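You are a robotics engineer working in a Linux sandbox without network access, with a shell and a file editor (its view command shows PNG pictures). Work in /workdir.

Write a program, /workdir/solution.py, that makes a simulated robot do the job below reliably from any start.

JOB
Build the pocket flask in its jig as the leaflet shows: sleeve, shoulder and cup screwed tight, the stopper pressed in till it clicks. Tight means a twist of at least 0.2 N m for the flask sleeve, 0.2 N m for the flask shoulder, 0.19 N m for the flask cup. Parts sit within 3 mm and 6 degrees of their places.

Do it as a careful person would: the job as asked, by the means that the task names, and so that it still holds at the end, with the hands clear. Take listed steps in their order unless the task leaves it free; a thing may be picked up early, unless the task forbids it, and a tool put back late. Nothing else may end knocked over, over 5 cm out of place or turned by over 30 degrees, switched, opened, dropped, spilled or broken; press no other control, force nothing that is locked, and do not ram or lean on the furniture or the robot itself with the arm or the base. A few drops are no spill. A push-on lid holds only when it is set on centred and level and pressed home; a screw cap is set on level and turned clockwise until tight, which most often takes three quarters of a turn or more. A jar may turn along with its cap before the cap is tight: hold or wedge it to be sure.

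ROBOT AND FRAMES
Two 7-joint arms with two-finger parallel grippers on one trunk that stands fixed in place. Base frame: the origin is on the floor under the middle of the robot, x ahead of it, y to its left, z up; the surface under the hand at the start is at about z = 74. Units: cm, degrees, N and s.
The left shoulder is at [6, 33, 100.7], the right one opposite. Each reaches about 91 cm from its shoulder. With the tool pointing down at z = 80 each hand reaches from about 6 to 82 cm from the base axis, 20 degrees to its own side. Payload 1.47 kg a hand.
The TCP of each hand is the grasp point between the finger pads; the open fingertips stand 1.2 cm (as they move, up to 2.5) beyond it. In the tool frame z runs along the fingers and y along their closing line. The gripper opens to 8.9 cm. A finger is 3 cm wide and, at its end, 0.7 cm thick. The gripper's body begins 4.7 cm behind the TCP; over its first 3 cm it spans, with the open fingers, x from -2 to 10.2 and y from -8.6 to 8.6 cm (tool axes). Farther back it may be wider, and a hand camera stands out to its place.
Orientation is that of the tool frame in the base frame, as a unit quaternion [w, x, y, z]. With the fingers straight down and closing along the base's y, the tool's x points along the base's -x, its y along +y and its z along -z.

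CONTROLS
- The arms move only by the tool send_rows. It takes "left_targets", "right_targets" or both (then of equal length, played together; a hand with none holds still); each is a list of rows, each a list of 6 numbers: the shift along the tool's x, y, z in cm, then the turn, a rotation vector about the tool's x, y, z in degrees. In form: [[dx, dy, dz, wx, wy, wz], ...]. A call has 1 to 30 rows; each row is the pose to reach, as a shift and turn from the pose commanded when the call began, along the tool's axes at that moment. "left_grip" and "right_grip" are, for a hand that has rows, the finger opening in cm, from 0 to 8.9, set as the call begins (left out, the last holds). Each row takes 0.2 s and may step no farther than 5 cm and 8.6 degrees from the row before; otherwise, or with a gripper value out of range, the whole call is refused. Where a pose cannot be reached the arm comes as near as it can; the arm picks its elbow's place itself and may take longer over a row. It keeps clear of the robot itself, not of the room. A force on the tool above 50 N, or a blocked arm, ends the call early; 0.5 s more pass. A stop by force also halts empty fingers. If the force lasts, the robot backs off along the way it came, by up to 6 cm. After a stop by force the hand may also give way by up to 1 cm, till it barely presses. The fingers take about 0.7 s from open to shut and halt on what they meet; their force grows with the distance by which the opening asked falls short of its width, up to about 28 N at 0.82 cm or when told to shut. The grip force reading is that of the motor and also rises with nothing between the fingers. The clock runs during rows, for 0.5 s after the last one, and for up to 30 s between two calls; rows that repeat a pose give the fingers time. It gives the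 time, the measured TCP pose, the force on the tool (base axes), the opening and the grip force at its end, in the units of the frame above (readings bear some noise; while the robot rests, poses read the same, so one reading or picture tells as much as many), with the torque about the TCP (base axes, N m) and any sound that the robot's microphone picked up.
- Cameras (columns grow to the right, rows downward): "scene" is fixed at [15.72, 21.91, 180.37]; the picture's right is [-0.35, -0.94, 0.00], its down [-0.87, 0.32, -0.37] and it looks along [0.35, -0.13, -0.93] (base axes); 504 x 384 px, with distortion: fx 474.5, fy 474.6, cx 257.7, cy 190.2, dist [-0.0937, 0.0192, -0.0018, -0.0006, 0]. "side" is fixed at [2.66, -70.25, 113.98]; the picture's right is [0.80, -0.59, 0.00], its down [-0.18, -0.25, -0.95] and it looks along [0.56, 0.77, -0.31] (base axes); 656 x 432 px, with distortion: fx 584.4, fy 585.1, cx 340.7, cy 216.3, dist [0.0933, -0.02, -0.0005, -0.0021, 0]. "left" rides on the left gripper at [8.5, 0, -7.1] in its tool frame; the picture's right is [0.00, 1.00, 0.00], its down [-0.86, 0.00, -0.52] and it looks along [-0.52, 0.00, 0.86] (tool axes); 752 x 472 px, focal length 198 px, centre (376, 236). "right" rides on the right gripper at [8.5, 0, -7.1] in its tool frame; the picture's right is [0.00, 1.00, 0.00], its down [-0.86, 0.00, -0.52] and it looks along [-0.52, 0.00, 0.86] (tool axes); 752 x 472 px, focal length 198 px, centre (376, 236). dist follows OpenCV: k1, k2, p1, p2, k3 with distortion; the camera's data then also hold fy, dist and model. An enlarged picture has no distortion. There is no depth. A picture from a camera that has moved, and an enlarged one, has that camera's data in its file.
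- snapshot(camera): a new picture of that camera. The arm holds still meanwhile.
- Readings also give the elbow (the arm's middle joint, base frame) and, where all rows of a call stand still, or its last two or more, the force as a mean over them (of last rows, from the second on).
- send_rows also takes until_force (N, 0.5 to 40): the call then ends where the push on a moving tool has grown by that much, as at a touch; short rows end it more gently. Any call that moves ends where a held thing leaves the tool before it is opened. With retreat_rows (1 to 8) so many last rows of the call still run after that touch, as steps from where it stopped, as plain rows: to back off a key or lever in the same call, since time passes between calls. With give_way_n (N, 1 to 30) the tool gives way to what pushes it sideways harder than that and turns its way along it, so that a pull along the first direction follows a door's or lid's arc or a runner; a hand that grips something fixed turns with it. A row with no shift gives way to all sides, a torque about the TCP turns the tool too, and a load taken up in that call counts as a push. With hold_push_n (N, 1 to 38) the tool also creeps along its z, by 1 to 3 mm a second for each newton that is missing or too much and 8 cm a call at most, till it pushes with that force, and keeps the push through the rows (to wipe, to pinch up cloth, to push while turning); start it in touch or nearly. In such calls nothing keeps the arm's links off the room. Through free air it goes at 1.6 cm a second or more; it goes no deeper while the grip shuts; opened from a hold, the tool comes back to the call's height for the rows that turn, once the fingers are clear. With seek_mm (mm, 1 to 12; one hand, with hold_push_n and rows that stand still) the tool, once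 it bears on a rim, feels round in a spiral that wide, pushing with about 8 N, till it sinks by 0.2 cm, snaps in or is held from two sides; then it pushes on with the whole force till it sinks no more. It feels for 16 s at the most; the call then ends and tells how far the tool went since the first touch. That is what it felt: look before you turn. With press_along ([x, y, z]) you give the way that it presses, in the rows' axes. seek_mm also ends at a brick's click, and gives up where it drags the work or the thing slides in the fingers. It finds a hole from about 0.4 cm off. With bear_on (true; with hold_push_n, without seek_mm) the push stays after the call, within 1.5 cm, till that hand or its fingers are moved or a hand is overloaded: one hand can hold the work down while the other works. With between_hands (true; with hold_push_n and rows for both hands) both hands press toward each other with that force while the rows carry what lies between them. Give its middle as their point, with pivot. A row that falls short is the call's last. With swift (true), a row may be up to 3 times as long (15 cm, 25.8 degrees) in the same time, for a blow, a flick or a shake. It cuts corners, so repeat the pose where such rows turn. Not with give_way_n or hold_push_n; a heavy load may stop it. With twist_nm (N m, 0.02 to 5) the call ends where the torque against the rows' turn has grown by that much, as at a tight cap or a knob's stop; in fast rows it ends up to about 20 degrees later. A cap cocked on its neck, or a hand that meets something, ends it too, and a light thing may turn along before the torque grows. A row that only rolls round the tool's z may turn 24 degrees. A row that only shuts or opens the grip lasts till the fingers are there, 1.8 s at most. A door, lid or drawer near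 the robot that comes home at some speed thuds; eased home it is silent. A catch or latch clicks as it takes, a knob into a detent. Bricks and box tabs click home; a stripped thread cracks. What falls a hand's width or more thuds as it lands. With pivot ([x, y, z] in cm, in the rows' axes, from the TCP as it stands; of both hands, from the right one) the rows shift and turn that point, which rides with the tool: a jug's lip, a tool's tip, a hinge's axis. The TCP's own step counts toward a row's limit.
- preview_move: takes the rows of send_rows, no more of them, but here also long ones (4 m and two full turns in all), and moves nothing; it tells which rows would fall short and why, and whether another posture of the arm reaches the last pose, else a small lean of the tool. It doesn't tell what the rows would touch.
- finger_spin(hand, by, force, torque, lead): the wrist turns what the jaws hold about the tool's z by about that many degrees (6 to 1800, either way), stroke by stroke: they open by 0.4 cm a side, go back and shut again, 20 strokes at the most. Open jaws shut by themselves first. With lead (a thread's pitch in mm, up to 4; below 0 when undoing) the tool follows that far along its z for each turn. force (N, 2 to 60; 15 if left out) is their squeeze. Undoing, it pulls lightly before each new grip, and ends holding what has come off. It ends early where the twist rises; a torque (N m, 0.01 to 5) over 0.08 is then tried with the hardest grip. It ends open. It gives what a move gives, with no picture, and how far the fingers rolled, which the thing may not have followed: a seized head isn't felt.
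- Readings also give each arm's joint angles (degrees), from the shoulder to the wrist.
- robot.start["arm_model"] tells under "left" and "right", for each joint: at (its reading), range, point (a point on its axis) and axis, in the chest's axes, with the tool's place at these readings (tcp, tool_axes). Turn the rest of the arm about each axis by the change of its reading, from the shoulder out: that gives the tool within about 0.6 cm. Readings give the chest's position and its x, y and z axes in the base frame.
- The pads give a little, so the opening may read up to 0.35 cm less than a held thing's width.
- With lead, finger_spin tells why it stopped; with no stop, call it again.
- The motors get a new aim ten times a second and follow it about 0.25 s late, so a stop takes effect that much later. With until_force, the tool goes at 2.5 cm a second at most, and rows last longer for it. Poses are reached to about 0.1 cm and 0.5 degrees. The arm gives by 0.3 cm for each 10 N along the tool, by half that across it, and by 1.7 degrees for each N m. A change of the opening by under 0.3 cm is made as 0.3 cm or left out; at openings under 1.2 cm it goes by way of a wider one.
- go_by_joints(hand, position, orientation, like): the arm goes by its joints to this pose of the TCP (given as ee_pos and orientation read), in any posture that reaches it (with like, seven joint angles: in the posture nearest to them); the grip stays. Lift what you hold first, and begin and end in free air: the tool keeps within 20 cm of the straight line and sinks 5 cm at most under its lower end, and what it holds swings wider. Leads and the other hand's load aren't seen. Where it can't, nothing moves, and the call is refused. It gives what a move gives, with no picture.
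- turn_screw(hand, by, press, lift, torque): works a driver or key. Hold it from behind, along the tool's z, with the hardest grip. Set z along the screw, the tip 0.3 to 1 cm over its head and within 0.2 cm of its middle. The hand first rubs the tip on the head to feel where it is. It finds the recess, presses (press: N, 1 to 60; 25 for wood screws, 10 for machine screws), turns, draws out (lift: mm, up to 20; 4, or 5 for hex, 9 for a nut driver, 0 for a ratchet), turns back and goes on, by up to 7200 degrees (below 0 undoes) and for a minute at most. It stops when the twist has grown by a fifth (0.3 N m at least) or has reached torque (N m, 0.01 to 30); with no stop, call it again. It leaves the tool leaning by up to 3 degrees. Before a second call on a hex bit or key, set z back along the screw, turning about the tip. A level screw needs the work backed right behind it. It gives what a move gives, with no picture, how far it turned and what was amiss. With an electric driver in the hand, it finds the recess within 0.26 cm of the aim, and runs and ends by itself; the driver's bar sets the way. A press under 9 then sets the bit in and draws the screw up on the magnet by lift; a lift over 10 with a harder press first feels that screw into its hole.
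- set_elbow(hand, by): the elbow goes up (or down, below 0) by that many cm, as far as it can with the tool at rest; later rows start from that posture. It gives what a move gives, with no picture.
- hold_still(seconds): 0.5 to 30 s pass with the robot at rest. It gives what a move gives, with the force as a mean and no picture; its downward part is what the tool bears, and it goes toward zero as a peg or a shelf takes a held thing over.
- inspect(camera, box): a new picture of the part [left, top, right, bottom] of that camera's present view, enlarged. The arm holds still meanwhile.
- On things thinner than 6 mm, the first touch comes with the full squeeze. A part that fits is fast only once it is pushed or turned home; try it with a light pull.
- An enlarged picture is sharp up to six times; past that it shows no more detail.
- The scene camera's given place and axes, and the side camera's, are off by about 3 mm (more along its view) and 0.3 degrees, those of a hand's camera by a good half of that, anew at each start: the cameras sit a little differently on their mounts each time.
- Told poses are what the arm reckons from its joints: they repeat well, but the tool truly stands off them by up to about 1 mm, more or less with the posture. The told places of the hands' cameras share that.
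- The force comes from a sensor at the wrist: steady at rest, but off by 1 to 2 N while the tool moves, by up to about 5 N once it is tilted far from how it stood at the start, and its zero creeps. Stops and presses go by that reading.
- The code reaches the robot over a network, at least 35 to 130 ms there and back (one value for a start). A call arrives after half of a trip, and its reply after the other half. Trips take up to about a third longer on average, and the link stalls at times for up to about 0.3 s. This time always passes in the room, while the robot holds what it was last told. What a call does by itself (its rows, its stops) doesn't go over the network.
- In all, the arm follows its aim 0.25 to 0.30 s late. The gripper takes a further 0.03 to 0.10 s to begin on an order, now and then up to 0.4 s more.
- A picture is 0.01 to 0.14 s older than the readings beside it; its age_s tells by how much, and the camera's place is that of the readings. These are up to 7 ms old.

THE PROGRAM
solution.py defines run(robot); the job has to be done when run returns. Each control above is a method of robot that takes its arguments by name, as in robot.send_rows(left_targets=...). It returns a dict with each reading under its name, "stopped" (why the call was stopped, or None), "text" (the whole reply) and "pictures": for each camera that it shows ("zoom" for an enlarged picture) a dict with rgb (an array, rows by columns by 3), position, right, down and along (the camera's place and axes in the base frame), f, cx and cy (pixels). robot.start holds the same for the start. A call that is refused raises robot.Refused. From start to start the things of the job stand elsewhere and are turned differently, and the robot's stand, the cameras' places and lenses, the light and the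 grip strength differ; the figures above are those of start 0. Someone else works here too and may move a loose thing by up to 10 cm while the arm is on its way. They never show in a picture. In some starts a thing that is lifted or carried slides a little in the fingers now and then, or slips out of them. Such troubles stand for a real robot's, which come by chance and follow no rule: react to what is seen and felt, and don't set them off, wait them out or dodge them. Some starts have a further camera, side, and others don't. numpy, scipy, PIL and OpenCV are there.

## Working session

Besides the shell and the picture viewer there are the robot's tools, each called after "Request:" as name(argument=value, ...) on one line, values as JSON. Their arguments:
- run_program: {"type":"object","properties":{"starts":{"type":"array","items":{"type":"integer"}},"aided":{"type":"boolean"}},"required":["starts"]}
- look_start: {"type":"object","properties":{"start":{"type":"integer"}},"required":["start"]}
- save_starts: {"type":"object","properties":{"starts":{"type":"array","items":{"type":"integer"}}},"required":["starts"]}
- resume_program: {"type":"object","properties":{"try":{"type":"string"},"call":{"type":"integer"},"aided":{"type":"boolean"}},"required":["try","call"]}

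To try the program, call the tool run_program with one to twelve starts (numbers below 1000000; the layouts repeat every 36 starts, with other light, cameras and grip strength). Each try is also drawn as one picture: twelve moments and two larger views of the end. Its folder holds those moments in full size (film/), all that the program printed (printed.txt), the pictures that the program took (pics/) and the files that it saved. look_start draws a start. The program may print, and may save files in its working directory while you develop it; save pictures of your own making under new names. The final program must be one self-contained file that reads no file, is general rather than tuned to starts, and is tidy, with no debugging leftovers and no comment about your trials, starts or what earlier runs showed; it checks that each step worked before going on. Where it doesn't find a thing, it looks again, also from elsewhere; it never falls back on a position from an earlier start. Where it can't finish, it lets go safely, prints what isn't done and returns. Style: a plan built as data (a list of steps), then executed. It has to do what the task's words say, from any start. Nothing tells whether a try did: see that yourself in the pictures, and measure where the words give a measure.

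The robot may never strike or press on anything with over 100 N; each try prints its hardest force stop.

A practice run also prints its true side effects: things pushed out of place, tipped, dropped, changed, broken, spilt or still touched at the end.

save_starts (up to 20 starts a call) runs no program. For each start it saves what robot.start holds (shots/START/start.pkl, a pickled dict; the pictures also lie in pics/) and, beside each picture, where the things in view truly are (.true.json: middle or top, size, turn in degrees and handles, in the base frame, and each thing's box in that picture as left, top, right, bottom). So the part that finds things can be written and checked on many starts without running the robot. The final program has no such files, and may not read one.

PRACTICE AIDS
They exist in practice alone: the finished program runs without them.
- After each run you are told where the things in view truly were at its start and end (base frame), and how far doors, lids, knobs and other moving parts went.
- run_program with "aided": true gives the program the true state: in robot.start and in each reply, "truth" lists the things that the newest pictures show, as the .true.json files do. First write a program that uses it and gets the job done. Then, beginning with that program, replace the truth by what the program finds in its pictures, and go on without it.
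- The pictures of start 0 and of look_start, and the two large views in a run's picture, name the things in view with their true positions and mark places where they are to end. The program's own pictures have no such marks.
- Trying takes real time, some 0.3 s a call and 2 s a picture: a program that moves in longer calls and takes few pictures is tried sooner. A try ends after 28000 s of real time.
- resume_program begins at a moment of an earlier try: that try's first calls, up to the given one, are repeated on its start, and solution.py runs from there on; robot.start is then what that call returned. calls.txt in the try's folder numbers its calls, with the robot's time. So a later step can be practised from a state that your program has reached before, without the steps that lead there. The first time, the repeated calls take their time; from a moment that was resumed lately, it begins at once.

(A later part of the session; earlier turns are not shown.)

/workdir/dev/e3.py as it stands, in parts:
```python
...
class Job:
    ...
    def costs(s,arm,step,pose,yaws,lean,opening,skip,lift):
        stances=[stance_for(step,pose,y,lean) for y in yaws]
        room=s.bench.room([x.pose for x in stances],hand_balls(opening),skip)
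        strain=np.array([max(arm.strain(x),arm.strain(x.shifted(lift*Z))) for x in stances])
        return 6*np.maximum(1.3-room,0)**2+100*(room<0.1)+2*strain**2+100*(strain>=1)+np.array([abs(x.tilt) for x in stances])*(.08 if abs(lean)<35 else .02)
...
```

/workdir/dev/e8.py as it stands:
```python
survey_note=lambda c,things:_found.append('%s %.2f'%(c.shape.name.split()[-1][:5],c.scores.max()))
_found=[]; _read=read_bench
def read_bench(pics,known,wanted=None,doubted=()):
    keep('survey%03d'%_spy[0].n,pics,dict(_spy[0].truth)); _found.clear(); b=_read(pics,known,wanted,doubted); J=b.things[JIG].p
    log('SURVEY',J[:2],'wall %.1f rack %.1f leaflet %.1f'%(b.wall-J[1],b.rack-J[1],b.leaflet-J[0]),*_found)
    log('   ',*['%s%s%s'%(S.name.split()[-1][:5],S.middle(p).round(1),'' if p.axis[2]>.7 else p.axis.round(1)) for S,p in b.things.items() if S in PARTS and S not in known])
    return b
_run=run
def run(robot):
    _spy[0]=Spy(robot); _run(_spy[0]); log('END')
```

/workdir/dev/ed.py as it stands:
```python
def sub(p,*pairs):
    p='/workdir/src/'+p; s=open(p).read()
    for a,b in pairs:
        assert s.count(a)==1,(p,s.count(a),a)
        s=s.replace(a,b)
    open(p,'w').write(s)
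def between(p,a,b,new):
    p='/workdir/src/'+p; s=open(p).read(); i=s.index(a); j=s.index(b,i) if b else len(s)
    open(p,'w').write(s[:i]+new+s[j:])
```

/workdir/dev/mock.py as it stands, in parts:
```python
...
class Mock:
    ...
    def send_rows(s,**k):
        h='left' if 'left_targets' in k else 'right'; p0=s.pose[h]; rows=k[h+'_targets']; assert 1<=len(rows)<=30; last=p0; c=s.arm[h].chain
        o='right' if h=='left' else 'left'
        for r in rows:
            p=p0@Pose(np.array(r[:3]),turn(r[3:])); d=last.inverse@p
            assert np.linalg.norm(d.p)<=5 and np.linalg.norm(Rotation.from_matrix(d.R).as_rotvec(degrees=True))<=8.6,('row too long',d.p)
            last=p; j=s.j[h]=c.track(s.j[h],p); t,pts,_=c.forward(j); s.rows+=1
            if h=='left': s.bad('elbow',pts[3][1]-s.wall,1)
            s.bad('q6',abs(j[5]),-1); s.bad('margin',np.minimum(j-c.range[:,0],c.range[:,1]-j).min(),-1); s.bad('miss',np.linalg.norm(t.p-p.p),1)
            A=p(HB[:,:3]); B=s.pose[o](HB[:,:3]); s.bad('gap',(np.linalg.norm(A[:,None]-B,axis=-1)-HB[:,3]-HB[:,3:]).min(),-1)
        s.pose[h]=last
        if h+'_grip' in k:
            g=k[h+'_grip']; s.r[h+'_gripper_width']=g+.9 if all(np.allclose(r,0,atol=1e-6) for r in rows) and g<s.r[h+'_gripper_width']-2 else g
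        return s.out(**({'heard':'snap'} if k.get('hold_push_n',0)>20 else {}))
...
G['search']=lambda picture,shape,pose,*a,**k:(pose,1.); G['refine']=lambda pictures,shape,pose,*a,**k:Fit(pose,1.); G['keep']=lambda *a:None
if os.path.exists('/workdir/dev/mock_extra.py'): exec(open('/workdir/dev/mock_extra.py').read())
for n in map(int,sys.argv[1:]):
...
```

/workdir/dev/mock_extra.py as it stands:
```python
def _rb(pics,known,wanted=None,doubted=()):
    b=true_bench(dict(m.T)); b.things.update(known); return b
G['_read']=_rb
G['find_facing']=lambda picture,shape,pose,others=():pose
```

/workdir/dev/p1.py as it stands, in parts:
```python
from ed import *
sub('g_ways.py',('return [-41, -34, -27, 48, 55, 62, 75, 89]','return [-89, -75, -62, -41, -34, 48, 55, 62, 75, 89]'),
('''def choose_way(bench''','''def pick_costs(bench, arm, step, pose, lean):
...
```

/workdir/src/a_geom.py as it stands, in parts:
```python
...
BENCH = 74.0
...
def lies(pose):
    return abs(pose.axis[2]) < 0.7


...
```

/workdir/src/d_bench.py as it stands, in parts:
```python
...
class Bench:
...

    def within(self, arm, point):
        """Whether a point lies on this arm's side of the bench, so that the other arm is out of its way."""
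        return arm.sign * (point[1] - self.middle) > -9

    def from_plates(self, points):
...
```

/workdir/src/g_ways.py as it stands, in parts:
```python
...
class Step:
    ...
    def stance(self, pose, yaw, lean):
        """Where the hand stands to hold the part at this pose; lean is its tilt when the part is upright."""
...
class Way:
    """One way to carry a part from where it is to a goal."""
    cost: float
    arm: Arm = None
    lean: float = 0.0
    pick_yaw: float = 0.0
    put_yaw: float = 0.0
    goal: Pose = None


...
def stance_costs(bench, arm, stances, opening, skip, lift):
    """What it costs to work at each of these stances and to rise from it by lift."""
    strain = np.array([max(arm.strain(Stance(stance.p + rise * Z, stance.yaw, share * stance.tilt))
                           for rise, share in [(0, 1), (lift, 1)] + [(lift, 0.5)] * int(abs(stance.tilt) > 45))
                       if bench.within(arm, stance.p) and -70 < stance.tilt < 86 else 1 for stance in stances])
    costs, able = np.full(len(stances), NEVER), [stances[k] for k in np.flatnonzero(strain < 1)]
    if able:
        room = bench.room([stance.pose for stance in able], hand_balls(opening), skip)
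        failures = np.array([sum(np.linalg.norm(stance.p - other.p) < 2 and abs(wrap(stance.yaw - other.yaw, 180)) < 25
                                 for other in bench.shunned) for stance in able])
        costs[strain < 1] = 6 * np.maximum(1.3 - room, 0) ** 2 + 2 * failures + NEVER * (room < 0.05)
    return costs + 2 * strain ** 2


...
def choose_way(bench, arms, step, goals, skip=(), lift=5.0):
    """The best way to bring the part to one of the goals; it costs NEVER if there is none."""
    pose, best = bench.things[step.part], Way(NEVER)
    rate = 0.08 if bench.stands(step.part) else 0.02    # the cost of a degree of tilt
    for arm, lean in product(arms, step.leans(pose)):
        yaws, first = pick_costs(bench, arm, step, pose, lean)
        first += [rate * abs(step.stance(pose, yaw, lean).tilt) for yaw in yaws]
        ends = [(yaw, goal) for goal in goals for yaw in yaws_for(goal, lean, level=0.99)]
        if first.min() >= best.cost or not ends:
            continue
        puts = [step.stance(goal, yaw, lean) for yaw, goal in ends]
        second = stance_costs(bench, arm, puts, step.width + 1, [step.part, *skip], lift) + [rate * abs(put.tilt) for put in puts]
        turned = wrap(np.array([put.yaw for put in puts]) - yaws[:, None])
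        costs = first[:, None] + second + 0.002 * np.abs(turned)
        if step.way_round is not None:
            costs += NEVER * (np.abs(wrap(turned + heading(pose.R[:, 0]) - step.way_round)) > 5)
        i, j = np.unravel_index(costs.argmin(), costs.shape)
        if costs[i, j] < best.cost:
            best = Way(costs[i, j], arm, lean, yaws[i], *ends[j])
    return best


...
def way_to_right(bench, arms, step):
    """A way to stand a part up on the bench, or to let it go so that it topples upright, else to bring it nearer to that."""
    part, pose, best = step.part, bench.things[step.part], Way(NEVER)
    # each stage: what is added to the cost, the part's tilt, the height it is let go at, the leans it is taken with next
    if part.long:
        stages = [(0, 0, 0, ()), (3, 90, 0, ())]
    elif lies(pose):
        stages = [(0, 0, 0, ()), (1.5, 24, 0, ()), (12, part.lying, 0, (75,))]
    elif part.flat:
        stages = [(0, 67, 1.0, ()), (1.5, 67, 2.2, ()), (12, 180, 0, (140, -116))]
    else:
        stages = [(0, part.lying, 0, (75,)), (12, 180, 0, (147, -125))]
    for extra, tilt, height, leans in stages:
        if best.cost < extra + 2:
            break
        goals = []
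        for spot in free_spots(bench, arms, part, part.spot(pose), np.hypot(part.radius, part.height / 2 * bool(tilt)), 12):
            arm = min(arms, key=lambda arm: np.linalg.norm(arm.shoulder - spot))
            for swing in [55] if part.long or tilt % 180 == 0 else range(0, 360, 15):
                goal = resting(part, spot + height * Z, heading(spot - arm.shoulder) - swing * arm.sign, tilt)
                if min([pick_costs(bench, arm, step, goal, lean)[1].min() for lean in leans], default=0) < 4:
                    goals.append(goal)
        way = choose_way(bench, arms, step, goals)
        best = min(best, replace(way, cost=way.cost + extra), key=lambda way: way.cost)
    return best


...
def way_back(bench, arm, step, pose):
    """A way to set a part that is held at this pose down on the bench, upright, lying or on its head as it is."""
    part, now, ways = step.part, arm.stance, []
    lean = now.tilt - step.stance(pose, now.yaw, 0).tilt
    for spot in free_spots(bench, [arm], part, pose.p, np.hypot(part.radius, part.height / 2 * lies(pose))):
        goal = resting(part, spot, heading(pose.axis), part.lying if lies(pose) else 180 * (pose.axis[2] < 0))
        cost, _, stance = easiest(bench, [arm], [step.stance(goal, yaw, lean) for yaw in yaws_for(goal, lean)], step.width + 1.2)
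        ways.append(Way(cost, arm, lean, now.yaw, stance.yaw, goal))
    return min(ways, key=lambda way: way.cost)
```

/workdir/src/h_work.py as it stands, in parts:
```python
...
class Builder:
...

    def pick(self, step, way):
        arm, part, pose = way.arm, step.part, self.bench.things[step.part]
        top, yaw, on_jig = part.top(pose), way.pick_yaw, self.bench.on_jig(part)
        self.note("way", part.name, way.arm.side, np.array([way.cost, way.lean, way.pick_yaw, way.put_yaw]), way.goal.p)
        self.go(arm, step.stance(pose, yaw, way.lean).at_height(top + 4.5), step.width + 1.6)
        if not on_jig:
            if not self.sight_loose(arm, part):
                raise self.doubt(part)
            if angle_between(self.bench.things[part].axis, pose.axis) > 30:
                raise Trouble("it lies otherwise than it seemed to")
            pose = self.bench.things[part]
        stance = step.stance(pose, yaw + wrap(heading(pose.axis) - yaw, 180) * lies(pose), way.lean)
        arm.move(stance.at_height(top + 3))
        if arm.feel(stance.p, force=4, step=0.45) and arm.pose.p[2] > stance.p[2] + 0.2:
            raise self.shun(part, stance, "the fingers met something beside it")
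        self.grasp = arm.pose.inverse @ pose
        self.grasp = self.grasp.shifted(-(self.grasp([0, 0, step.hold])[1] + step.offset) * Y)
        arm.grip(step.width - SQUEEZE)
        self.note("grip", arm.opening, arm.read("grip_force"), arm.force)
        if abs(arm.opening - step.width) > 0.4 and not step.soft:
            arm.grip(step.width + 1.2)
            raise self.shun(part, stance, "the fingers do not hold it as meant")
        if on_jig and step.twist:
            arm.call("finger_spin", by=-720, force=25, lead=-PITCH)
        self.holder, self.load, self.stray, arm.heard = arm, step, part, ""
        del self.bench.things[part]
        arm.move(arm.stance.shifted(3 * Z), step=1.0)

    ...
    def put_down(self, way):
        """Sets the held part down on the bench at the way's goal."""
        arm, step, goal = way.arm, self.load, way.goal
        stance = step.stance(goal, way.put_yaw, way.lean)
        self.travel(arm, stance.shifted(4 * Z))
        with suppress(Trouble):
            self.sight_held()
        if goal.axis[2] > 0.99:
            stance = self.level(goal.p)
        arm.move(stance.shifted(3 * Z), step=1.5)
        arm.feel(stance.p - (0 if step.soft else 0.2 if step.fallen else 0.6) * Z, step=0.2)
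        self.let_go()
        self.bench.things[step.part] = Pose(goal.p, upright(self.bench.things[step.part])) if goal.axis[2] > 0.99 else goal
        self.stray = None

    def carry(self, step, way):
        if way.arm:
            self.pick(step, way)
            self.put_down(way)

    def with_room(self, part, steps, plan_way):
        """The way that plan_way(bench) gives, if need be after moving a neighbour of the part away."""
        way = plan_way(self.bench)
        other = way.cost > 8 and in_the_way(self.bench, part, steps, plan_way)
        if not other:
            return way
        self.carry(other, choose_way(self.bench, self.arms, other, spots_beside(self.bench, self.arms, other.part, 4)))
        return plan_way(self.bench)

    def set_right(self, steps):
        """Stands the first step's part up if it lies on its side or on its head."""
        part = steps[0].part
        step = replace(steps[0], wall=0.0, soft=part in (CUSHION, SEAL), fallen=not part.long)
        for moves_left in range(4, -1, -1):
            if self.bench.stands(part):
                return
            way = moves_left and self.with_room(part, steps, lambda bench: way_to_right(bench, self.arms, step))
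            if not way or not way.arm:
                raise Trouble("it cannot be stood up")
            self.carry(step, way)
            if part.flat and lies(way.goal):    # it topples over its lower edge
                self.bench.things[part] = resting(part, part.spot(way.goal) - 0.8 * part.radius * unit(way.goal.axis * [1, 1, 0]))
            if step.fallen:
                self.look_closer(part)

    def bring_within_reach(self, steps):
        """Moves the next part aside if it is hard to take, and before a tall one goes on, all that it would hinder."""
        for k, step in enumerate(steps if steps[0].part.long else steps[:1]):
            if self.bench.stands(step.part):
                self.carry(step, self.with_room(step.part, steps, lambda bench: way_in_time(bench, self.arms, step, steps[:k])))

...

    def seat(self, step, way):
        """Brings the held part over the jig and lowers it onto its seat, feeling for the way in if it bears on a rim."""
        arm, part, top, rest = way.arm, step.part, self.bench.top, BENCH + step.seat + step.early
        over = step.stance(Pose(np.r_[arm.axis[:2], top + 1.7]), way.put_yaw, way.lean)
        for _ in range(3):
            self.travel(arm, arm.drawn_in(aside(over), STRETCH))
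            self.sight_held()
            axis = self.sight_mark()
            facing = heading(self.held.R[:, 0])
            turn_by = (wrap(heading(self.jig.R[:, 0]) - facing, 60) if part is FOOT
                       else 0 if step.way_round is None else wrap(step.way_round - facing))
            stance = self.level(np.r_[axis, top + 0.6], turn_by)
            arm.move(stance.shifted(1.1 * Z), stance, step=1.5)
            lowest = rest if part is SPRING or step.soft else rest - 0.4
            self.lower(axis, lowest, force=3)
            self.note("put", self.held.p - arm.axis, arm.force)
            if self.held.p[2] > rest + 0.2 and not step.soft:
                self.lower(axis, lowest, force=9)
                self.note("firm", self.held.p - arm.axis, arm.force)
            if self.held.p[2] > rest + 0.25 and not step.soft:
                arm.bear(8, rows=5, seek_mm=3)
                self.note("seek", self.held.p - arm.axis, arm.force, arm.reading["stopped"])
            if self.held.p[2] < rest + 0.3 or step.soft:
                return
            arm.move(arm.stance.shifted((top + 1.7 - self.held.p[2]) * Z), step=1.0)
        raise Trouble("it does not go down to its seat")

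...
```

```bash
cd /workdir; sed -i "s/s.bad('gap',(np.linalg.norm(A\[:,None\]-B,axis=-1)-HB\[:,3\]-HB\[:,3:\]).min(),-1)/gap=(np.linalg.norm(A[:,None]-B,axis=-1)-HB[:,3]-HB[:,3:]).min(); s.bad('gap',gap,-1)\n            if gap<3 and os.environ.get('V'): print(s.n,h,p.p.round(0),p.axis.round(1),s.pose[o].p.round(0),s.pose[o].axis.round(1),round(gap,1))/" dev/mock.py; V=1 MK=b python3 dev/mock.py 33 2>&1 | tail -8; grep "\] " /tmp/mockb/log.txt | sed -n '/spacer ring left/,/neck seal left/p' | grep -v fit | cut -c1-120 | head -20
```

```text
134 left [46. -9. 92.] [ 0.5  0.8 -0.4] [ 46. -34. 103.] [-0. -0. -1.] 1.2
134 left [46. -9. 92.] [ 0.4  0.7 -0.5] [ 46. -34. 103.] [-0. -0. -1.] 0.5
134 left [46. -9. 92.] [ 0.4  0.7 -0.6] [ 46. -34. 103.] [-0. -0. -1.] 1.1
134 left [46. -9. 92.] [ 0.4  0.6 -0.7] [ 46. -34. 103.] [-0. -0. -1.] 1.4
134 left [46. -9. 92.] [ 0.3  0.5 -0.8] [ 46. -34. 103.] [-0. -0. -1.] 0.8
134 left [46. -9. 92.] [ 0.3  0.4 -0.9] [ 46. -34. 103.] [-0. -0. -1.] 1.3
134 left [46. -9. 92.] [ 0.2  0.3 -0.9] [ 46. -34. 103.] [-0. -0. -1.] 2.8
33 calls 242 rows 2128 swings 12 17s     gap 0.5(sleeve:ask/travel) END
 [152 0s] way spacer ring left [  2.008   8.    120.    120.   ] [66.45 -1.   88.7 ]
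 [156 0s] loose spacer ring [73.5 27.1 74.6] [0. 0. 1.] 1.0
 [159 0s] grip 5.24 0.1 [0. 0. 0.]
 [165 0s] put [ 0.   0.  14.3] [0. 0. 0.]
 [168 0s] check [0. 0. 0.] 0.0 0.0 1.0
 [169 0s] TRUTH after spacer ring [73.5, 27.1, 74.6] 141.0 tilt 0 [74.0, 75.2]
 [169 0s] way flask sleeve left [  2.422  75.    224.    240.   ] [48.45 -5.   74.  ]
 [172 0s] loose flask sleeve [61.1  30.1  76.92] [0.719 0.695 0.   ] 1.0
 [175 0s] grip 5.84 0.1 [0. 0. 0.]
 [183 0s] way flask sleeve right [  2.984  15.    170.    170.   ] [66.45 -1.   77.4 ]
 [189 0s] loose flask sleeve [48.45 -5.   80.7 ] [0. 0. 1.] 1.0
 [192 0s] grip 5.84 0.1 [0. 0. 0.]
 [201 0s] put [ 0.   -0.    3.55] [0. 0. 0.]
 [207 0s] spin [ 0.   -0.    3.95] 530 the twist at the wrist rose [0. 0. 0.] None
 [210 0s] check [0. 0. 0.] 0.0 0.0 1.0
 [211 0s] TRUTH after flask sleeve [61.1, 30.1, 76.9] 44.0 tilt 90 [74.0, 79.9]
 [211 0s] way neck seal left [  3.201  15.    170.    170.   ] [66.45 -1.   90.75]
```

```bash
cd /workdir; cat > /tmp/p.py <<'E'
import sys; sys.path.insert(0,'/workdir/dev')
from ed import *
sub('d_bench.py',
('''    def within(self, arm, point):
        """Whether a point lies on this arm's side of the bench, so that the other arm is out of its way."""
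        return arm.sign * (point[1] - self.middle) > -9
''','''    def within(self, arm, stance):
        """Whether the hand stays on its own side of the bench, so that the other arm is out of its way."""
        return (arm.sign * (stance.pose([[0, 0, 0], [0, 0, -17]])[:, 1] - self.middle)).min() > -9
'''))
sub('g_ways.py',
('bench.within(arm, stance.p)','bench.within(arm, stance)'),
('''    cost: float
    arm: Arm = None
''','''    cost: float
    step: Step = None
    arm: Arm = None
'''),
('best = Way(costs[i, j], arm, lean,','best = Way(costs[i, j], step, arm, lean,'),
('ways.append(Way(cost, arm, lean,','ways.append(Way(cost, step, arm, lean,'),
('''    # each stage: what is added to the cost, the part's tilt, the height it is let go at, the leans it is taken with next
    if part.long:
        stages = [(0, 0, 0, ()), (3, 90, 0, ())]
    elif lies(pose):
        stages = [(0, 0, 0, ()), (1.5, 24, 0, ()), (12, part.lying, 0, (75,))]
    elif part.flat:
        stages = [(0, 67, 1.0, ()), (1.5, 67, 2.2, ()), (12, 180, 0, (140, -116))]
    else:
        stages = [(0, part.lying, 0, (75,)), (12, 180, 0, (147, -125))]
    for extra, tilt, height, leans in stages:
''','''    # each stage: what is added to the cost, the part's tilt, the height it is let go at, the leans it is taken with next
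    if part.long:
        stages = [(0, 0, 0, ()), (3, 90, 0, (55,))]
    elif lies(pose):
        stages = [(0, 0, 0, ()), (1.5, 24, 0, ()), (12, part.lying, 0, (75,))]
    elif part.flat:
        stages = [(0, 67, 1.0, ()), (1.5, 67, 2.2, ()), (12, 180, 0, (140, -116))]
    else:
        stages = [(0, part.lying, 0, (75,)), (12, 180, 0, (147, -125))]
    for extra, tilt, height, leans in stages:
'''),
('''        way = choose_way(bench, arms, step, goals)
        best = min(best, replace(way, cost=way.cost + extra), key=lambda way: way.cost)
''','''        for hold in part.height * np.array([0.5, 0.2, 0.8]) if part.long and tilt else [step.hold]:
            way = choose_way(bench, arms, replace(step, hold=hold), goals)
            best = min(best, replace(way, cost=way.cost + extra + 0.1 * abs(hold - part.height / 2)), key=lambda way: way.cost)
'''),
)
sub('h_work.py',
('''    def pick(self, step, way):
        arm, part, pose = way.arm, step.part, self.bench.things[step.part]
''','''    def pick(self, way):
        """Takes a part, after a close look at it, and lifts it."""
        step, arm, part, pose = way.step, way.arm, way.step.part, self.bench.things[way.step.part]
'''),
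('arm, step, goal = way.arm, self.load, way.goal','arm, step, goal = way.arm, way.step, way.goal'),
('''    def carry(self, step, way):
        if way.arm:
            self.pick(step, way)
''','''    def carry(self, way):
        if way.arm:
            self.pick(way)
'''),
('self.carry(other, choose_way(','self.carry(choose_way('),
('''            self.carry(step, way)
''','''            self.carry(way)
'''),
('self.carry(step, self.with_room(','self.carry(self.with_room('),
('''        self.pick(step, way)
        self.seat(step, way)''','''        self.pick(way)
        self.seat(way)'''),
('''    def seat(self, step, way):''','''    def seat(self, way):'''),
('''        arm, part, top, rest = way.arm, step.part, self.bench.top, BENCH + step.seat + step.early
''','''        step, arm, part = way.step, way.arm, way.step.part
        top, rest = self.bench.top, BENCH + step.seat + step.early
'''),
)
E
python3 /tmp/p.py; dev/build.sh dev/e8.py; (MK=a python3 dev/mock.py $(seq 0 17) > /tmp/ma.txt 2>&1 & MK=b python3 dev/mock.py $(seq 18 35) > /tmp/mb.txt 2>&1; wait); cat /tmp/ma.txt /tmp/mb.txt | cut -c1-200 | awk '{printf "%s:%s",$1,$3; for(i=9;i<=NF;i++) if($i!="END") printf " %s",$i; printf "; "}'
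```

```text
0:200; 1:234; 2:210; 3:208; 4:204; 5:217; 6:220; 7:213; 8:224; 9:197 elbow -12.9(sleeve:ask/grip); 10:204; 11:204; 12:205; 13:201; 14:225; 15:212; 16:220; 17:205; 18:214; 19:210; 20:204; 21:211; 22:223; 23:238; 24:204; 25:216; 26:202; 27:216; 28:205; 29:241; 30:221; 31:215; 32:204; 33:238; 34:196; 35:214; 
```

Request:
run_program(starts=[145,150,152,156,158,159,162,163,164,166,167,176])

```text
start 145: the program ran to its end; ended at 1455 s after 470 calls; force stops 0; side effects: none; picture: runs/026_start145/film.png
truly, at the start (base frame, cm): flask foot middle [49.6, -11.4, 75.6], turned -8.0 degrees; foot spring middle [56.1, -28.3, 74.8], turned 163.0 degrees; liner cushion middle [51.7, 20.1, 75.1], turned -35.0 degrees; slim glass liner middle [61.1, 24.2, 80.2], turned -171.0 degrees; spacer ring middle [51.7, 42.7, 74.6], turned 50.0 degrees; neck seal middle [64.7, -3.4, 74.4], turned 57.0 degrees; carrying ring middle [72.5, -20.6, 76.3], turned -90.0 degrees; inner beaker middle [48.1, -28.0, 75.3], turned -140.0 degrees; flask sleeve middle [53.5, 5.2, 76.9], turned -175.0 degrees; flask shoulder middle [75.2, -1.2, 76.0], turned 68.0 degrees; flask stopper middle [77.6, 12.7, 75.3], turned 115.0 degrees; flask cup middle [64.9, -11.9, 76.0], turned 9.0 degrees; temperature probe middle [47.7, -46.4, 74.7], turned 0.0 degrees; temperature probe middle [51.7, -47.6, 74.7], turned 0.0 degrees; temperature probe middle [55.7, -46.4, 74.7], turned 0.0 degrees
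truly, at the end (base frame, cm): flask foot middle [66.5, 4.0, 76.8], turned -32.0 degrees; foot spring middle [66.5, 4.0, 77.6], turned 170.0 degrees; liner cushion middle [66.5, 4.0, 79.1], turned -36.0 degrees; slim glass liner middle [66.5, 4.0, 85.1], turned -171.0 degrees; spacer ring middle [66.5, 4.0, 89.3], turned 54.0 degrees; neck seal middle [66.6, 4.0, 91.2], turned 45.0 degrees; carrying ring middle [66.6, 2.9, 92.1], turned -87.0 degrees; inner beaker middle [66.5, 4.0, 94.7], turned 180.0 degrees; flask sleeve middle [66.5, 4.0, 84.1], turned 121.0 degrees; flask shoulder middle [66.5, 4.0, 92.0], turned -110.0 degrees; flask stopper middle [66.5, 4.0, 94.1], turned 114.0 degrees; flask cup middle [66.5, 4.0, 94.5], turned -171.0 degrees; temperature probe middle [47.7, -46.4, 74.7], turned 0.0 degrees; temperature probe middle [51.7, -47.6, 74.7], turned 0.0 degrees; temperature probe middle [55.7, -46.4, 74.7], turned 0.0 degrees; temperature probe middle [59.7, -47.6, 74.7], turned 0.0 degrees
flask foot: stopped in row 3 (right hand): the force on the tool changed by as much as was asked; the commanded pose now lies on the row's line, as far along as the tool got
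flask foot: done
foot spring: done
liner cushion: done
glass liner: done
spacer ring: the spacer ring is not where it was seen
spacer ring: done
flask sleeve: done
neck seal: it sits askew
neck seal: done
flask shoulder: stopped in row 4 (right hand): the held thing left the tool; the commanded pose is now the measured one
flask shoulder: done
carrying ring: done
flask stopper: done
inner beaker: done
flask cup: done
The flask is built.

start 150: the program ran to its end; ended at 1051 s after 339 calls; force stops 0; side effects: none; picture: runs/026_start150/film.png
truly, at the start (base frame, cm): flask foot middle [45.5, 16.5, 75.6], turned 132.0 degrees; foot spring middle [70.8, 19.7, 74.8], turned 154.0 degrees; liner cushion middle [56.1, 36.9, 75.1], turned -100.0 degrees; slim glass liner middle [60.4, 50.5, 80.2], turned -172.0 degrees; spacer ring middle [73.4, 10.1, 74.6], turned 62.0 degrees; neck seal middle [47.5, -8.3, 74.4], turned 72.0 degrees; carrying ring middle [67.5, -10.5, 76.3], turned -90.0 degrees; inner beaker middle [47.9, -19.4, 75.3], turned 37.0 degrees; flask sleeve middle [70.7, 38.7, 76.9], turned -8.0 degrees; flask shoulder middle [60.6, 3.2, 76.0], turned 121.0 degrees; flask stopper middle [49.3, 6.1, 75.3], turned 98.0 degrees; flask cup middle [59.2, -23.7, 76.0], turned 170.0 degrees; temperature probe middle [42.7, -36.4, 74.7], turned 0.0 degrees; temperature probe middle [50.7, -36.4, 74.7], turned 0.0 degrees; temperature probe middle [46.7, -37.6, 74.7], turned 0.0 degrees; temperature probe middle [54.7, -37.6, 74.7], turned 0.0 degrees
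truly, at the end (base frame, cm): flask foot middle [61.5, 14.0, 76.8], turned 151.0 degrees; foot spring middle [61.5, 14.0, 77.6], turned 149.0 degrees; liner cushion middle [61.6, 14.0, 79.1], turned -99.0 degrees; slim glass liner middle [61.6, 14.1, 85.1], turned -170.0 degrees; spacer ring middle [61.5, 14.1, 89.3], turned 63.0 degrees; neck seal middle [61.6, 14.0, 91.2], turned 39.0 degrees; carrying ring middle [61.6, 13.0, 92.1], turned -86.0 degrees; inner beaker middle [61.6, 14.1, 94.7], turned -31.0 degrees; flask sleeve middle [61.5, 14.0, 84.1], turned 112.0 degrees; flask shoulder middle [61.5, 14.0, 92.0], turned -117.0 degrees; flask stopper middle [61.5, 14.0, 94.1], turned 99.0 degrees; flask cup middle [61.5, 14.0, 94.5], turned 91.0 degrees; temperature probe middle [42.7, -36.4, 74.7], turned 0.0 degrees; temperature probe middle [50.7, -36.4, 74.7], turned 0.0 degrees; temperature probe middle [46.7, -37.6, 74.7], turned 0.0 degrees; temperature probe middle [54.7, -37.6, 74.7], turned 0.0 degrees
flask foot: done
foot spring: done
liner cushion: done
glass liner: done
spacer ring: done
flask sleeve: the flask sleeve is not where it was seen
flask sleeve: done
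neck seal: done
flask shoulder: done
carrying ring: done
flask stopper: done
inner beaker: done
flask cup: done
The flask is built.

start 152: the program ran to its end; ended at 1258 s after 478 calls; force stops 0; side effects: none; picture: runs/026_start152/film.png
truly, at the start (base frame, cm): flask foot middle [52.5, 16.5, 75.6], turned -98.0 degrees; foot spring middle [45.6, -0.3, 74.8], turned 170.0 degrees; liner cushion middle [43.3, 49.5, 75.1], turned -162.0 degrees; slim glass liner middle [73.7, 10.4, 80.2], turned -24.0 degrees; spacer ring middle [61.2, 56.4, 74.6], turned 48.0 degrees; neck seal middle [64.8, 5.5, 74.4], turned -102.0 degrees; carrying ring middle [67.5, -10.6, 76.3], turned -90.0 degrees; inner beaker middle [57.4, -12.8, 75.3], turned -142.0 degrees; flask sleeve middle [59.8, 38.1, 76.9], turned 168.0 degrees; flask shoulder middle [79.0, -17.6, 76.0], turned -9.0 degrees; flask stopper middle [45.5, 16.3, 75.3], turned 31.0 degrees; flask cup middle [54.0, -3.9, 76.0], turned 65.0 degrees; temperature probe middle [42.7, -36.4, 74.7], turned 0.0 degrees; temperature probe middle [50.7, -36.4, 74.7], turned 0.0 degrees; temperature probe middle [46.7, -37.6, 74.7], turned 0.0 degrees; temperature probe middle [54.7, -37.6, 74.7], turned 0.0 degrees
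truly, at the end (base frame, cm): flask foot middle [61.6, 14.0, 76.8], turned -90.0 degrees; foot spring middle [61.6, 14.0, 77.6], turned 124.0 degrees; liner cushion middle [61.6, 14.0, 79.1], turned -163.0 degrees; slim glass liner middle [61.6, 14.0, 85.1], turned -24.0 degrees; spacer ring middle [68.5, 62.6, 74.6], turned 44.0 degrees; neck seal middle [64.8, 5.5, 74.4], turned -102.0 degrees; carrying ring middle [67.5, -10.6, 76.3], turned -90.0 degrees; inner beaker middle [57.4, -12.8, 75.3], turned -142.0 degrees; flask sleeve middle [59.8, 38.1, 76.9], turned 168.0 degrees; flask shoulder middle [79.0, -17.6, 76.0], turned -9.0 degrees; flask stopper middle [45.5, 16.3, 75.3], turned 31.0 degrees; flask cup middle [54.0, -3.9, 76.0], turned 65.0 degrees; temperature probe middle [42.7, -36.4, 74.7], turned 0.0 degrees; temperature probe middle [50.7, -36.4, 74.7], turned 0.0 degrees; temperature probe middle [46.7, -37.6, 74.7], turned 0.0 degrees; temperature probe middle [54.7, -37.6, 74.7], turned 0.0 degrees
flask foot: done
foot spring: done
liner cushion: done
glass liner: done
spacer ring: the spacer ring is not where it was seen
spacer ring: row 1 steps farther than a row can; nothing moved
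spacer ring: row 1 steps farther than a row can; nothing moved
spacer ring: row 1 steps farther than a row can; nothing moved
spacer ring: row 1 steps farther than a row can; nothing moved
spacer ring: row 1 steps farther than a row can; nothing moved
spacer ring: row 1 steps farther than a row can; nothing moved
spacer ring: row 1 steps farther than a row can; nothing moved
spacer ring: row 1 steps farther than a row can; nothing moved
spacer ring: row 1 steps farther than a row can; nothing moved
Not done: spacer ring, flask sleeve, neck seal, flask shoulder, carrying ring, flask stopper, inner beaker, flask cup

start 156: the program ran to its end; ended at 939 s after 280 calls; force stops 0; side effects: none; picture: runs/026_start156/film.png
truly, at the start (base frame, cm): flask foot middle [49.3, 24.8, 75.6], turned 177.0 degrees; foot spring middle [65.2, -2.7, 74.8], turned 47.0 degrees; liner cushion middle [35.1, 33.9, 75.1], turned 112.0 degrees; slim glass liner middle [47.2, -10.0, 80.2], turned -26.0 degrees; spacer ring middle [45.7, 13.3, 74.6], turned 99.0 degrees; neck seal middle [43.8, 6.2, 74.4], turned -174.0 degrees; carrying ring middle [57.5, -20.6, 76.3], turned -90.0 degrees; inner beaker middle [34.4, 1.5, 75.3], turned -16.0 degrees; flask sleeve middle [48.1, 40.7, 76.9], turned 50.0 degrees; flask shoulder middle [34.7, 17.8, 76.0], turned 77.0 degrees; flask stopper middle [43.3, -17.3, 75.3], turned 60.0 degrees; flask cup middle [41.6, -32.2, 76.0], turned 158.0 degrees; test flask middle [59.5, -50.0, 83.9], turned -90.0 degrees; temperature probe middle [48.7, -46.4, 74.7], turned 0.0 degrees; temperature probe middle [44.7, -47.6, 74.7], turned 0.0 degrees; temperature probe middle [40.7, -46.4, 74.7], turned 0.0 degrees
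truly, at the end (base frame, cm): flask foot middle [51.5, 4.0, 76.8], turned 150.0 degrees; foot spring middle [51.5, 4.1, 77.6], turned 53.0 degrees; liner cushion middle [51.5, 4.1, 79.1], turned 111.0 degrees; slim glass liner middle [51.6, 4.0, 85.1], turned -25.0 degrees; spacer ring middle [51.5, 4.0, 89.3], turned 99.0 degrees; neck seal middle [51.6, 4.1, 91.2], turned -175.0 degrees; carrying ring middle [51.6, 3.0, 92.1], turned -86.0 degrees; inner beaker middle [51.4, 4.0, 94.7], turned -16.0 degrees; flask sleeve middle [51.5, 4.0, 84.1], turned 100.0 degrees; flask shoulder middle [51.5, 4.0, 92.0], turned -103.0 degrees; flask stopper middle [51.5, 4.0, 94.1], turned 61.0 degrees; flask cup middle [51.5, 4.0, 94.5], turned -21.0 degrees; test flask middle [59.5, -50.0, 83.9], turned -90.0 degrees; temperature probe middle [48.7, -46.4, 74.7], turned 0.0 degrees; temperature probe middle [40.7, -46.4, 74.7], turned 0.0 degrees; temperature probe middle [44.7, -47.6, 74.7], turned 0.0 degrees
flask foot: done
foot spring: done
liner cushion: done
glass liner: done
spacer ring: done
flask sleeve: done
neck seal: done
flask shoulder: done
carrying ring: done
flask stopper: done
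inner beaker: done
flask cup: done
The flask is built.

start 158: the program ran to its end; ended at 941 s after 307 calls; force stops 0; side effects: none; picture: runs/026_start158/film.png
truly, at the start (base frame, cm): flask foot middle [79.0, 7.3, 75.6], turned 101.0 degrees; foot spring middle [52.2, 5.1, 74.8], turned -16.0 degrees; liner cushion middle [77.2, 20.0, 75.2], turned -173.0 degrees; slim glass liner middle [54.1, 16.4, 80.2], turned 111.0 degrees; spacer ring middle [49.9, 31.0, 74.6], turned -36.0 degrees; neck seal middle [56.4, -7.0, 74.4], turned 67.0 degrees; carrying ring middle [72.5, -15.5, 76.3], turned -90.0 degrees; inner beaker middle [46.1, 12.6, 75.3], turned -93.0 degrees; flask sleeve middle [60.0, 42.5, 76.9], turned -177.0 degrees; flask shoulder middle [63.0, 25.4, 76.0], turned -155.0 degrees; flask stopper middle [62.0, 0.7, 75.3], turned -41.0 degrees; flask cup middle [69.6, -27.9, 76.0], turned 31.0 degrees; temperature probe middle [47.7, -41.4, 74.7], turned 0.0 degrees; temperature probe middle [55.7, -41.4, 74.7], turned 0.0 degrees; temperature probe middle [51.7, -42.6, 74.7], turned 0.0 degrees
truly, at the end (base frame, cm): flask foot middle [66.5, 9.0, 76.8], turned 151.0 degrees; foot spring middle [66.5, 9.0, 77.6], turned -11.0 degrees; liner cushion middle [66.5, 9.0, 79.1], turned -175.0 degrees; slim glass liner middle [66.6, 9.0, 85.1], turned 113.0 degrees; spacer ring middle [66.5, 9.0, 89.3], turned -35.0 degrees; neck seal middle [66.6, 9.1, 91.2], turned 25.0 degrees; carrying ring middle [66.5, 8.0, 92.1], turned -87.0 degrees; inner beaker middle [66.6, 8.9, 94.7], turned -91.0 degrees; flask sleeve middle [66.5, 9.0, 84.1], turned 109.0 degrees; flask shoulder middle [66.5, 9.0, 92.0],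 turned 26.0 degrees; flask stopper middle [66.5, 9.0, 94.1], turned -40.0 degrees; flask cup middle [66.5, 9.0, 94.5], turned 172.0 degrees; temperature probe middle [47.7, -41.4, 74.7], turned 0.0 degrees; temperature probe middle [51.7, -42.6, 74.7], turned 0.0 degrees; temperature probe middle [55.7, -41.4, 74.7], turned 0.0 degrees; temperature probe middle [59.7, -42.6, 74.7], turned 0.0 degrees
flask foot: done
foot spring: done
liner cushion: done
glass liner: done
spacer ring: done
flask sleeve: done
neck seal: done
flask shoulder: done
carrying ring: done
flask stopper: done
inner beaker: done
flask cup: done
The flask is built.

start 159: the simulator could not run this start; take another

start 162: the program ran to its end; ended at 1060 s after 328 calls; force stops 0; side effects: none; picture: runs/026_start162/film.png
truly, at the start (base frame, cm): flask foot middle [63.5, 16.5, 75.6], turned -72.0 degrees; foot spring middle [83.4, -14.7, 74.8], turned -12.0 degrees; liner cushion middle [77.7, 7.6, 75.1], turned 165.0 degrees; slim glass liner middle [48.5, 12.4, 80.2], turned 108.0 degrees; spacer ring middle [61.6, 26.6, 74.6], turned -68.0 degrees; neck seal middle [76.5, -3.5, 74.4], turned -170.0 degrees; carrying ring middle [72.5, -20.6, 76.3], turned -90.0 degrees; inner beaker middle [58.0, 2.1, 75.3], turned 87.0 degrees; flask sleeve middle [73.1, 40.8, 76.9], turned 53.0 degrees; flask shoulder middle [52.3, -6.0, 76.0], turned 134.0 degrees; flask stopper middle [61.6, -34.6, 75.3], turned 138.0 degrees; flask cup middle [63.4, -13.4, 76.0], turned -177.0 degrees; temperature probe middle [55.7, -46.4, 74.7], turned 0.0 degrees; temperature probe middle [47.7, -46.4, 74.7], turned 0.0 degrees; temperature probe middle [51.7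, -47.6, 74.7], turned 0.0 degrees; temperature probe middle [59.7, -47.6, 74.7], turned 0.0 degrees
truly, at the end (base frame, cm): flask foot middle [66.5, 4.0, 76.8], turned -92.0 degrees; foot spring middle [66.5, 4.0, 77.6], turned -36.0 degrees; liner cushion middle [66.5, 4.0, 79.1], turned 163.0 degrees; slim glass liner middle [66.5, 4.0, 85.1], turned 109.0 degrees; spacer ring middle [66.5, 4.0, 89.3], turned -69.0 degrees; neck seal middle [66.6, 4.0, 91.2], turned -169.0 degrees; carrying ring middle [66.5, 3.0, 92.1], turned -87.0 degrees; inner beaker middle [66.5, 4.0, 94.7], turned 88.0 degrees; flask sleeve middle [66.5, 4.0, 84.1], turned 108.0 degrees; flask shoulder middle [66.5, 4.0, 92.0], turned 24.0 degrees; flask stopper middle [66.5, 4.0, 94.1], turned -152.0 degrees; flask cup middle [66.5, 4.0, 94.5], turned -1.0 degrees; temperature probe middle [47.7, -46.4, 74.7], turned 0.0 degrees; temperature probe middle [51.7, -47.6, 74.7], turned 0.0 degrees; temperature probe middle [55.7, -46.4, 74.7], turned 0.0 degrees; temperature probe middle [59.7, -47.6, 74.7], turned 0.0 degrees
flask foot: done
foot spring: done
liner cushion: done
glass liner: done
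spacer ring: done
flask sleeve: done
neck seal: it sits askew
neck seal: done
flask shoulder: done
carrying ring: done
flask stopper: done
inner beaker: done
flask cup: done
The flask is built.

start 163: the program ran to its end; ended at 873 s after 293 calls; force stops 0; side effects: none; picture: runs/026_start163/film.png
truly, at the start (base frame, cm): flask foot middle [49.2, 33.7, 75.6], turned 170.0 degrees; foot spring middle [48.5, -1.8, 74.8], turned 84.0 degrees; liner cushion middle [78.3, 18.1, 75.1], turned 18.0 degrees; slim glass liner middle [55.3, 18.6, 80.2], turned -169.0 degrees; spacer ring middle [64.7, 17.1, 74.6], turned -169.0 degrees; neck seal middle [58.7, 3.2, 74.4], turned -165.0 degrees; carrying ring middle [72.5, -15.5, 76.3], turned -90.0 degrees; inner beaker middle [49.7, 4.2, 75.3], turned 90.0 degrees; flask sleeve middle [78.6, 43.7, 76.9], turned -144.0 degrees; flask shoulder middle [47.4, 17.8, 76.0], turned -3.0 degrees; flask stopper middle [74.4, 0.0, 75.3], turned 111.0 degrees; flask cup middle [58.8, -19.6, 76.0], turned -31.0 degrees
truly, at the end (base frame, cm): flask foot middle [66.5, 9.0, 76.8], turned 150.0 degrees; foot spring middle [66.6, 9.1, 77.6], turned 26.0 degrees; liner cushion middle [66.5, 9.1, 79.1], turned 19.0 degrees; slim glass liner middle [66.6, 9.0, 85.1], turned -168.0 degrees; spacer ring middle [66.6, 9.0, 89.3], turned -168.0 degrees; neck seal middle [66.5, 9.1, 91.2], turned -167.0 degrees; carrying ring middle [66.5, 8.0, 92.1], turned -89.0 degrees; inner beaker middle [66.5, 9.1, 94.7], turned 92.0 degrees; flask sleeve middle [66.5, 9.0, 84.1], turned -149.0 degrees; flask shoulder middle [66.5, 9.0, 92.0], turned 178.0 degrees; flask stopper middle [66.5, 9.0, 94.1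], turned 112.0 degrees; flask cup middle [66.5, 9.0, 94.5], turned 111.0 degrees; temperature probe middle [47.7, -41.4, 74.7], turned 0.0 degrees; temperature probe middle [51.7, -42.6, 74.7], turned 0.0 degrees; temperature probe middle [55.7, -41.4, 74.7], turned 0.0 degrees; temperature probe middle [59.7, -42.6, 74.7], turned 0.0 degrees
flask foot: done
foot spring: done
liner cushion: done
glass liner: done
spacer ring: done
flask sleeve: done
neck seal: done
flask shoulder: done
carrying ring: it sits askew
carrying ring: done
flask stopper: done
inner beaker: done
flask cup: done
The flask is built.

start 164: the simulator could not run this start; take another

start 166: the program ran to its end; ended at 1411 s after 494 calls; force stops 0; side effects: none; picture: runs/026_start166/film.png
truly, at the start (base frame, cm): flask foot middle [71.4, 1.6, 75.6], turned -128.0 degrees; foot spring middle [75.8, -14.5, 74.8], turned 19.0 degrees; liner cushion middle [56.0, 18.9, 75.1], turned -168.0 degrees; slim glass liner middle [80.2, 36.6, 80.2], turned 119.0 degrees; spacer ring middle [61.2, 44.6, 74.6], turned 14.0 degrees; neck seal middle [54.9, 26.7, 74.4], turned -154.0 degrees; carrying ring middle [67.5, -15.5, 76.3], turned -90.0 degrees; inner beaker middle [67.6, -24.3, 75.3], turned -89.0 degrees; flask sleeve middle [74.2, 16.5, 76.9], turned 38.0 degrees; flask shoulder middle [50.0, 10.3, 76.0], turned 67.0 degrees; flask stopper middle [60.2, -8.3, 75.3], turned -134.0 degrees; flask cup middle [56.3, -20.1, 76.0], turned -8.0 degrees; temperature probe middle [42.7, -41.4, 74.7], turned 0.0 degrees; temperature probe middle [50.7, -41.4, 74.7], turned 0.0 degrees; temperature probe middle [46.7, -42.6, 74.7], turned 0.0 degrees
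truly, at the end (base frame, cm): flask foot middle [61.5, 9.0, 76.8], turned -152.0 degrees; foot spring middle [61.5, 9.0, 77.6], turned 24.0 degrees; liner cushion middle [61.5, 9.0, 79.1], turned -170.0 degrees; slim glass liner middle [61.5, 9.0, 85.1], turned 117.0 degrees; spacer ring middle [61.5, 9.0, 89.3], turned 4.0 degrees; neck seal middle [61.5, 8.9, 91.2], turned -94.0 degrees; carrying ring middle [61.5, 8.0, 92.1], turned -91.0 degrees; inner beaker middle [61.6, 9.0, 94.7], turned -92.0 degrees; flask sleeve middle [61.5, 9.0, 84.1], turned 100.0 degrees; flask shoulder middle [61.5, 9.0, 92.0], turned -114.0 degrees; flask stopper middle [61.5, 9.0, 94.1], turned -147.0 degrees; flask cup middle [61.5, 9.0, 94.5], turned 119.0 degrees; temperature probe middle [42.7, -41.4, 74.7], turned 0.0 degrees; temperature probe middle [50.7, -41.4, 74.7], turned 0.0 degrees; temperature probe middle [46.7, -42.6, 74.7], turned 0.0 degrees; temperature probe middle [54.7, -42.6, 74.7], turned 0.0 degrees
flask foot: done
foot spring: done
liner cushion: done
glass liner: done
spacer ring: done
flask sleeve: done
neck seal: it does not show between the fingers
neck seal: it does not show between the fingers
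neck seal: it does not show between the fingers
neck seal: it does not show between the fingers
neck seal: done
flask shoulder: done
carrying ring: done
flask stopper: done
inner beaker: done
flask cup: done
The flask is built.

start 167: the program ran to its end; ended at 1081 s after 343 calls; force stops 0; side effects: none; picture: runs/026_start167/film.png
truly, at the start (base frame, cm): flask foot middle [59.0, 20.7, 75.6], turned 136.0 degrees; foot spring middle [52.3, -24.4, 74.8], turned 152.0 degrees; liner cushion middle [72.3, 8.8, 75.1], turned -71.0 degrees; slim glass liner middle [73.0, -9.1, 80.2], turned 21.0 degrees; spacer ring middle [55.1, 2.3, 74.6], turned 91.0 degrees; neck seal middle [73.9, -2.7, 74.4], turned -61.0 degrees; carrying ring middle [72.5, -25.6, 76.3], turned -90.0 degrees; inner beaker middle [58.0, -9.7, 75.3], turned 71.0 degrees; flask sleeve middle [72.8, 31.5, 76.9], turned 83.0 degrees; flask shoulder middle [58.0, -39.7, 76.0], turned 158.0 degrees; flask stopper middle [66.0, -11.0, 75.3], turned 6.0 degrees; flask cup middle [86.6, -27.4, 76.0], turned 47.0 degrees; temperature probe middle [47.7, -51.4, 74.7], turned 0.0 degrees; temperature probe middle [51.7, -52.6, 74.7], turned 0.0 degrees; temperature probe middle [55.7, -51.4, 74.7], turned 0.0 degrees; temperature probe middle [59.7, -52.6, 74.7], turned 0.0 degrees
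truly, at the end (base frame, cm): flask foot middle [66.5, -1.0, 76.8], turned 148.0 degrees; foot spring middle [66.4, -1.0, 77.6], turned 146.0 degrees; liner cushion middle [66.4, -1.0, 79.1], turned -76.0 degrees; slim glass liner middle [66.5, -1.1, 85.1], turned 15.0 degrees; spacer ring middle [66.5, -1.1, 89.3], turned 82.0 degrees; neck seal middle [66.5, -1.0, 91.2], turned -101.0 degrees; carrying ring middle [66.5, -2.1, 92.1], turned -90.0 degrees; inner beaker middle [66.5, -1.0, 94.7], turned 39.0 degrees; flask sleeve middle [66.5, -1.0, 84.1], turned 88.0 degrees; flask shoulder middle [66.5, -1.0, 92.0], turned 34.0 degrees; flask stopper middle [66.5, -1.0, 94.1], turned 5.0 degrees; flask cup middle [66.5, -1.0, 94.5], turned -131.0 degrees; temperature probe middle [47.7, -51.4, 74.7], turned 0.0 degrees; temperature probe middle [51.7, -52.6, 74.7], turned 0.0 degrees; temperature probe middle [55.7, -51.4, 74.7], turned 0.0 degrees; temperature probe middle [59.7, -52.6, 74.7], turned 0.0 degrees
flask foot: done
foot spring: done
liner cushion: done
glass liner: done
spacer ring: done
flask sleeve: done
neck seal: it sits askew
neck seal: done
flask shoulder: done
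carrying ring: done
flask stopper: done
inner beaker: done
flask cup: done
The flask is built.

start 176: the simulator could not run this start; take another
```

```bash
cd /workdir; grep -v "    fit" runs/026_start152/log.txt | sed -n '/spacer ring left/,$p' | cut -c1-260 | head -14; grep -n "" runs/026_start152/calls.txt | sed -n '150,175p' | cut -c1-170
```

```text
 [119 308s] way spacer ring left [ 1.065  0.    60.    60.   ] [61.587 13.955 88.7  ]
 [122 322s] loose spacer ring [60.584 58.428 75.187] [ 0.295 -0.227  0.928] 0.12
 [122 322s] TROUBLE spacer ring the spacer ring is not where it was seen
SURVEY [61.587 13.955] wall 53.8 rack -49.2 leaflet 22.6
    ring[68.6 63.  74.6] beake[ 57.6 -13.   75.3] seal[64.8  5.6 74.4] cup[54.2 -4.  76. ] sleev[59.8 38.2 76.9][-1.   0.2  0. ] stopp[45.6 16.4 75.3] ring[67.6 -9.6 76.2] shoul[ 79.  -17.6  76. ]
 [156 420s] end 0.1 0.77 0.21
 [158 428s] TROUBLE spacer ring row 1 steps farther than a row can; nothing moved
SURVEY [61.587 13.955] wall 53.8 rack -49.2 leaflet 22.6
    ring[68.8 63.  74.6] beake[ 57.6 -13.   75.3] seal[64.8  5.6 74.4] stopp[45.6 16.4 75.3] cup[54.2 -4.  76. ] ring[67.6 -9.6 76.2] sleev[59.8 38.2 76.9][-1.   0.2  0. ] shoul[ 79.  -17.6  76. ]
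 [197 536s] end 0.1 0.76 0.21
 [199 544s] TROUBLE spacer ring row 1 steps farther than a row can; nothing moved
SURVEY [61.587 13.955] wall 53.8 rack -49.2 leaflet 22.6
    ring[68.6 62.8 74.6] beake[ 57.4 -13.   75.3] seal[64.8  5.6 74.4] cup[54.2 -4.  76. ] sleev[59.8 38.2 76.9][-1.   0.3  0. ] stopp[45.6 16.4 75.3] ring[67.6 -9.6 76.2] shoul[ 79.  -17.6  76. ]
 [236 639s] end 0.0 0.79 0.11
150:150 387.4 s snapshot
151:151 389.8 s send_rows
152:152 390.1 s snapshot
153:153 407.0 s send_rows
154:154 411.1 s send_rows
155:155 420.0 s send_rows
156:156 420.3 s inspect
157:157 424.1 s send_rows
158:158 427.9 s send_rows
159:159 429.8 s go_by_joints
160:160 434.2 s send_rows
161:161 436.4 s go_by_joints
162:162 443.3 s send_rows
163:163 445.4 s send_rows
164:164 447.4 s send_rows
165:165 447.8 s snapshot
166:166 450.2 s send_rows
167:167 450.5 s snapshot
168:168 452.9 s send_rows
169:169 453.7 s snapshot
170:170 456.6 s send_rows
171:171 456.9 s snapshot
172:172 459.1 s send_rows
173:173 459.4 s snapshot
174:174 461.7 s send_rows
175:175 462.1 s snapshot
```

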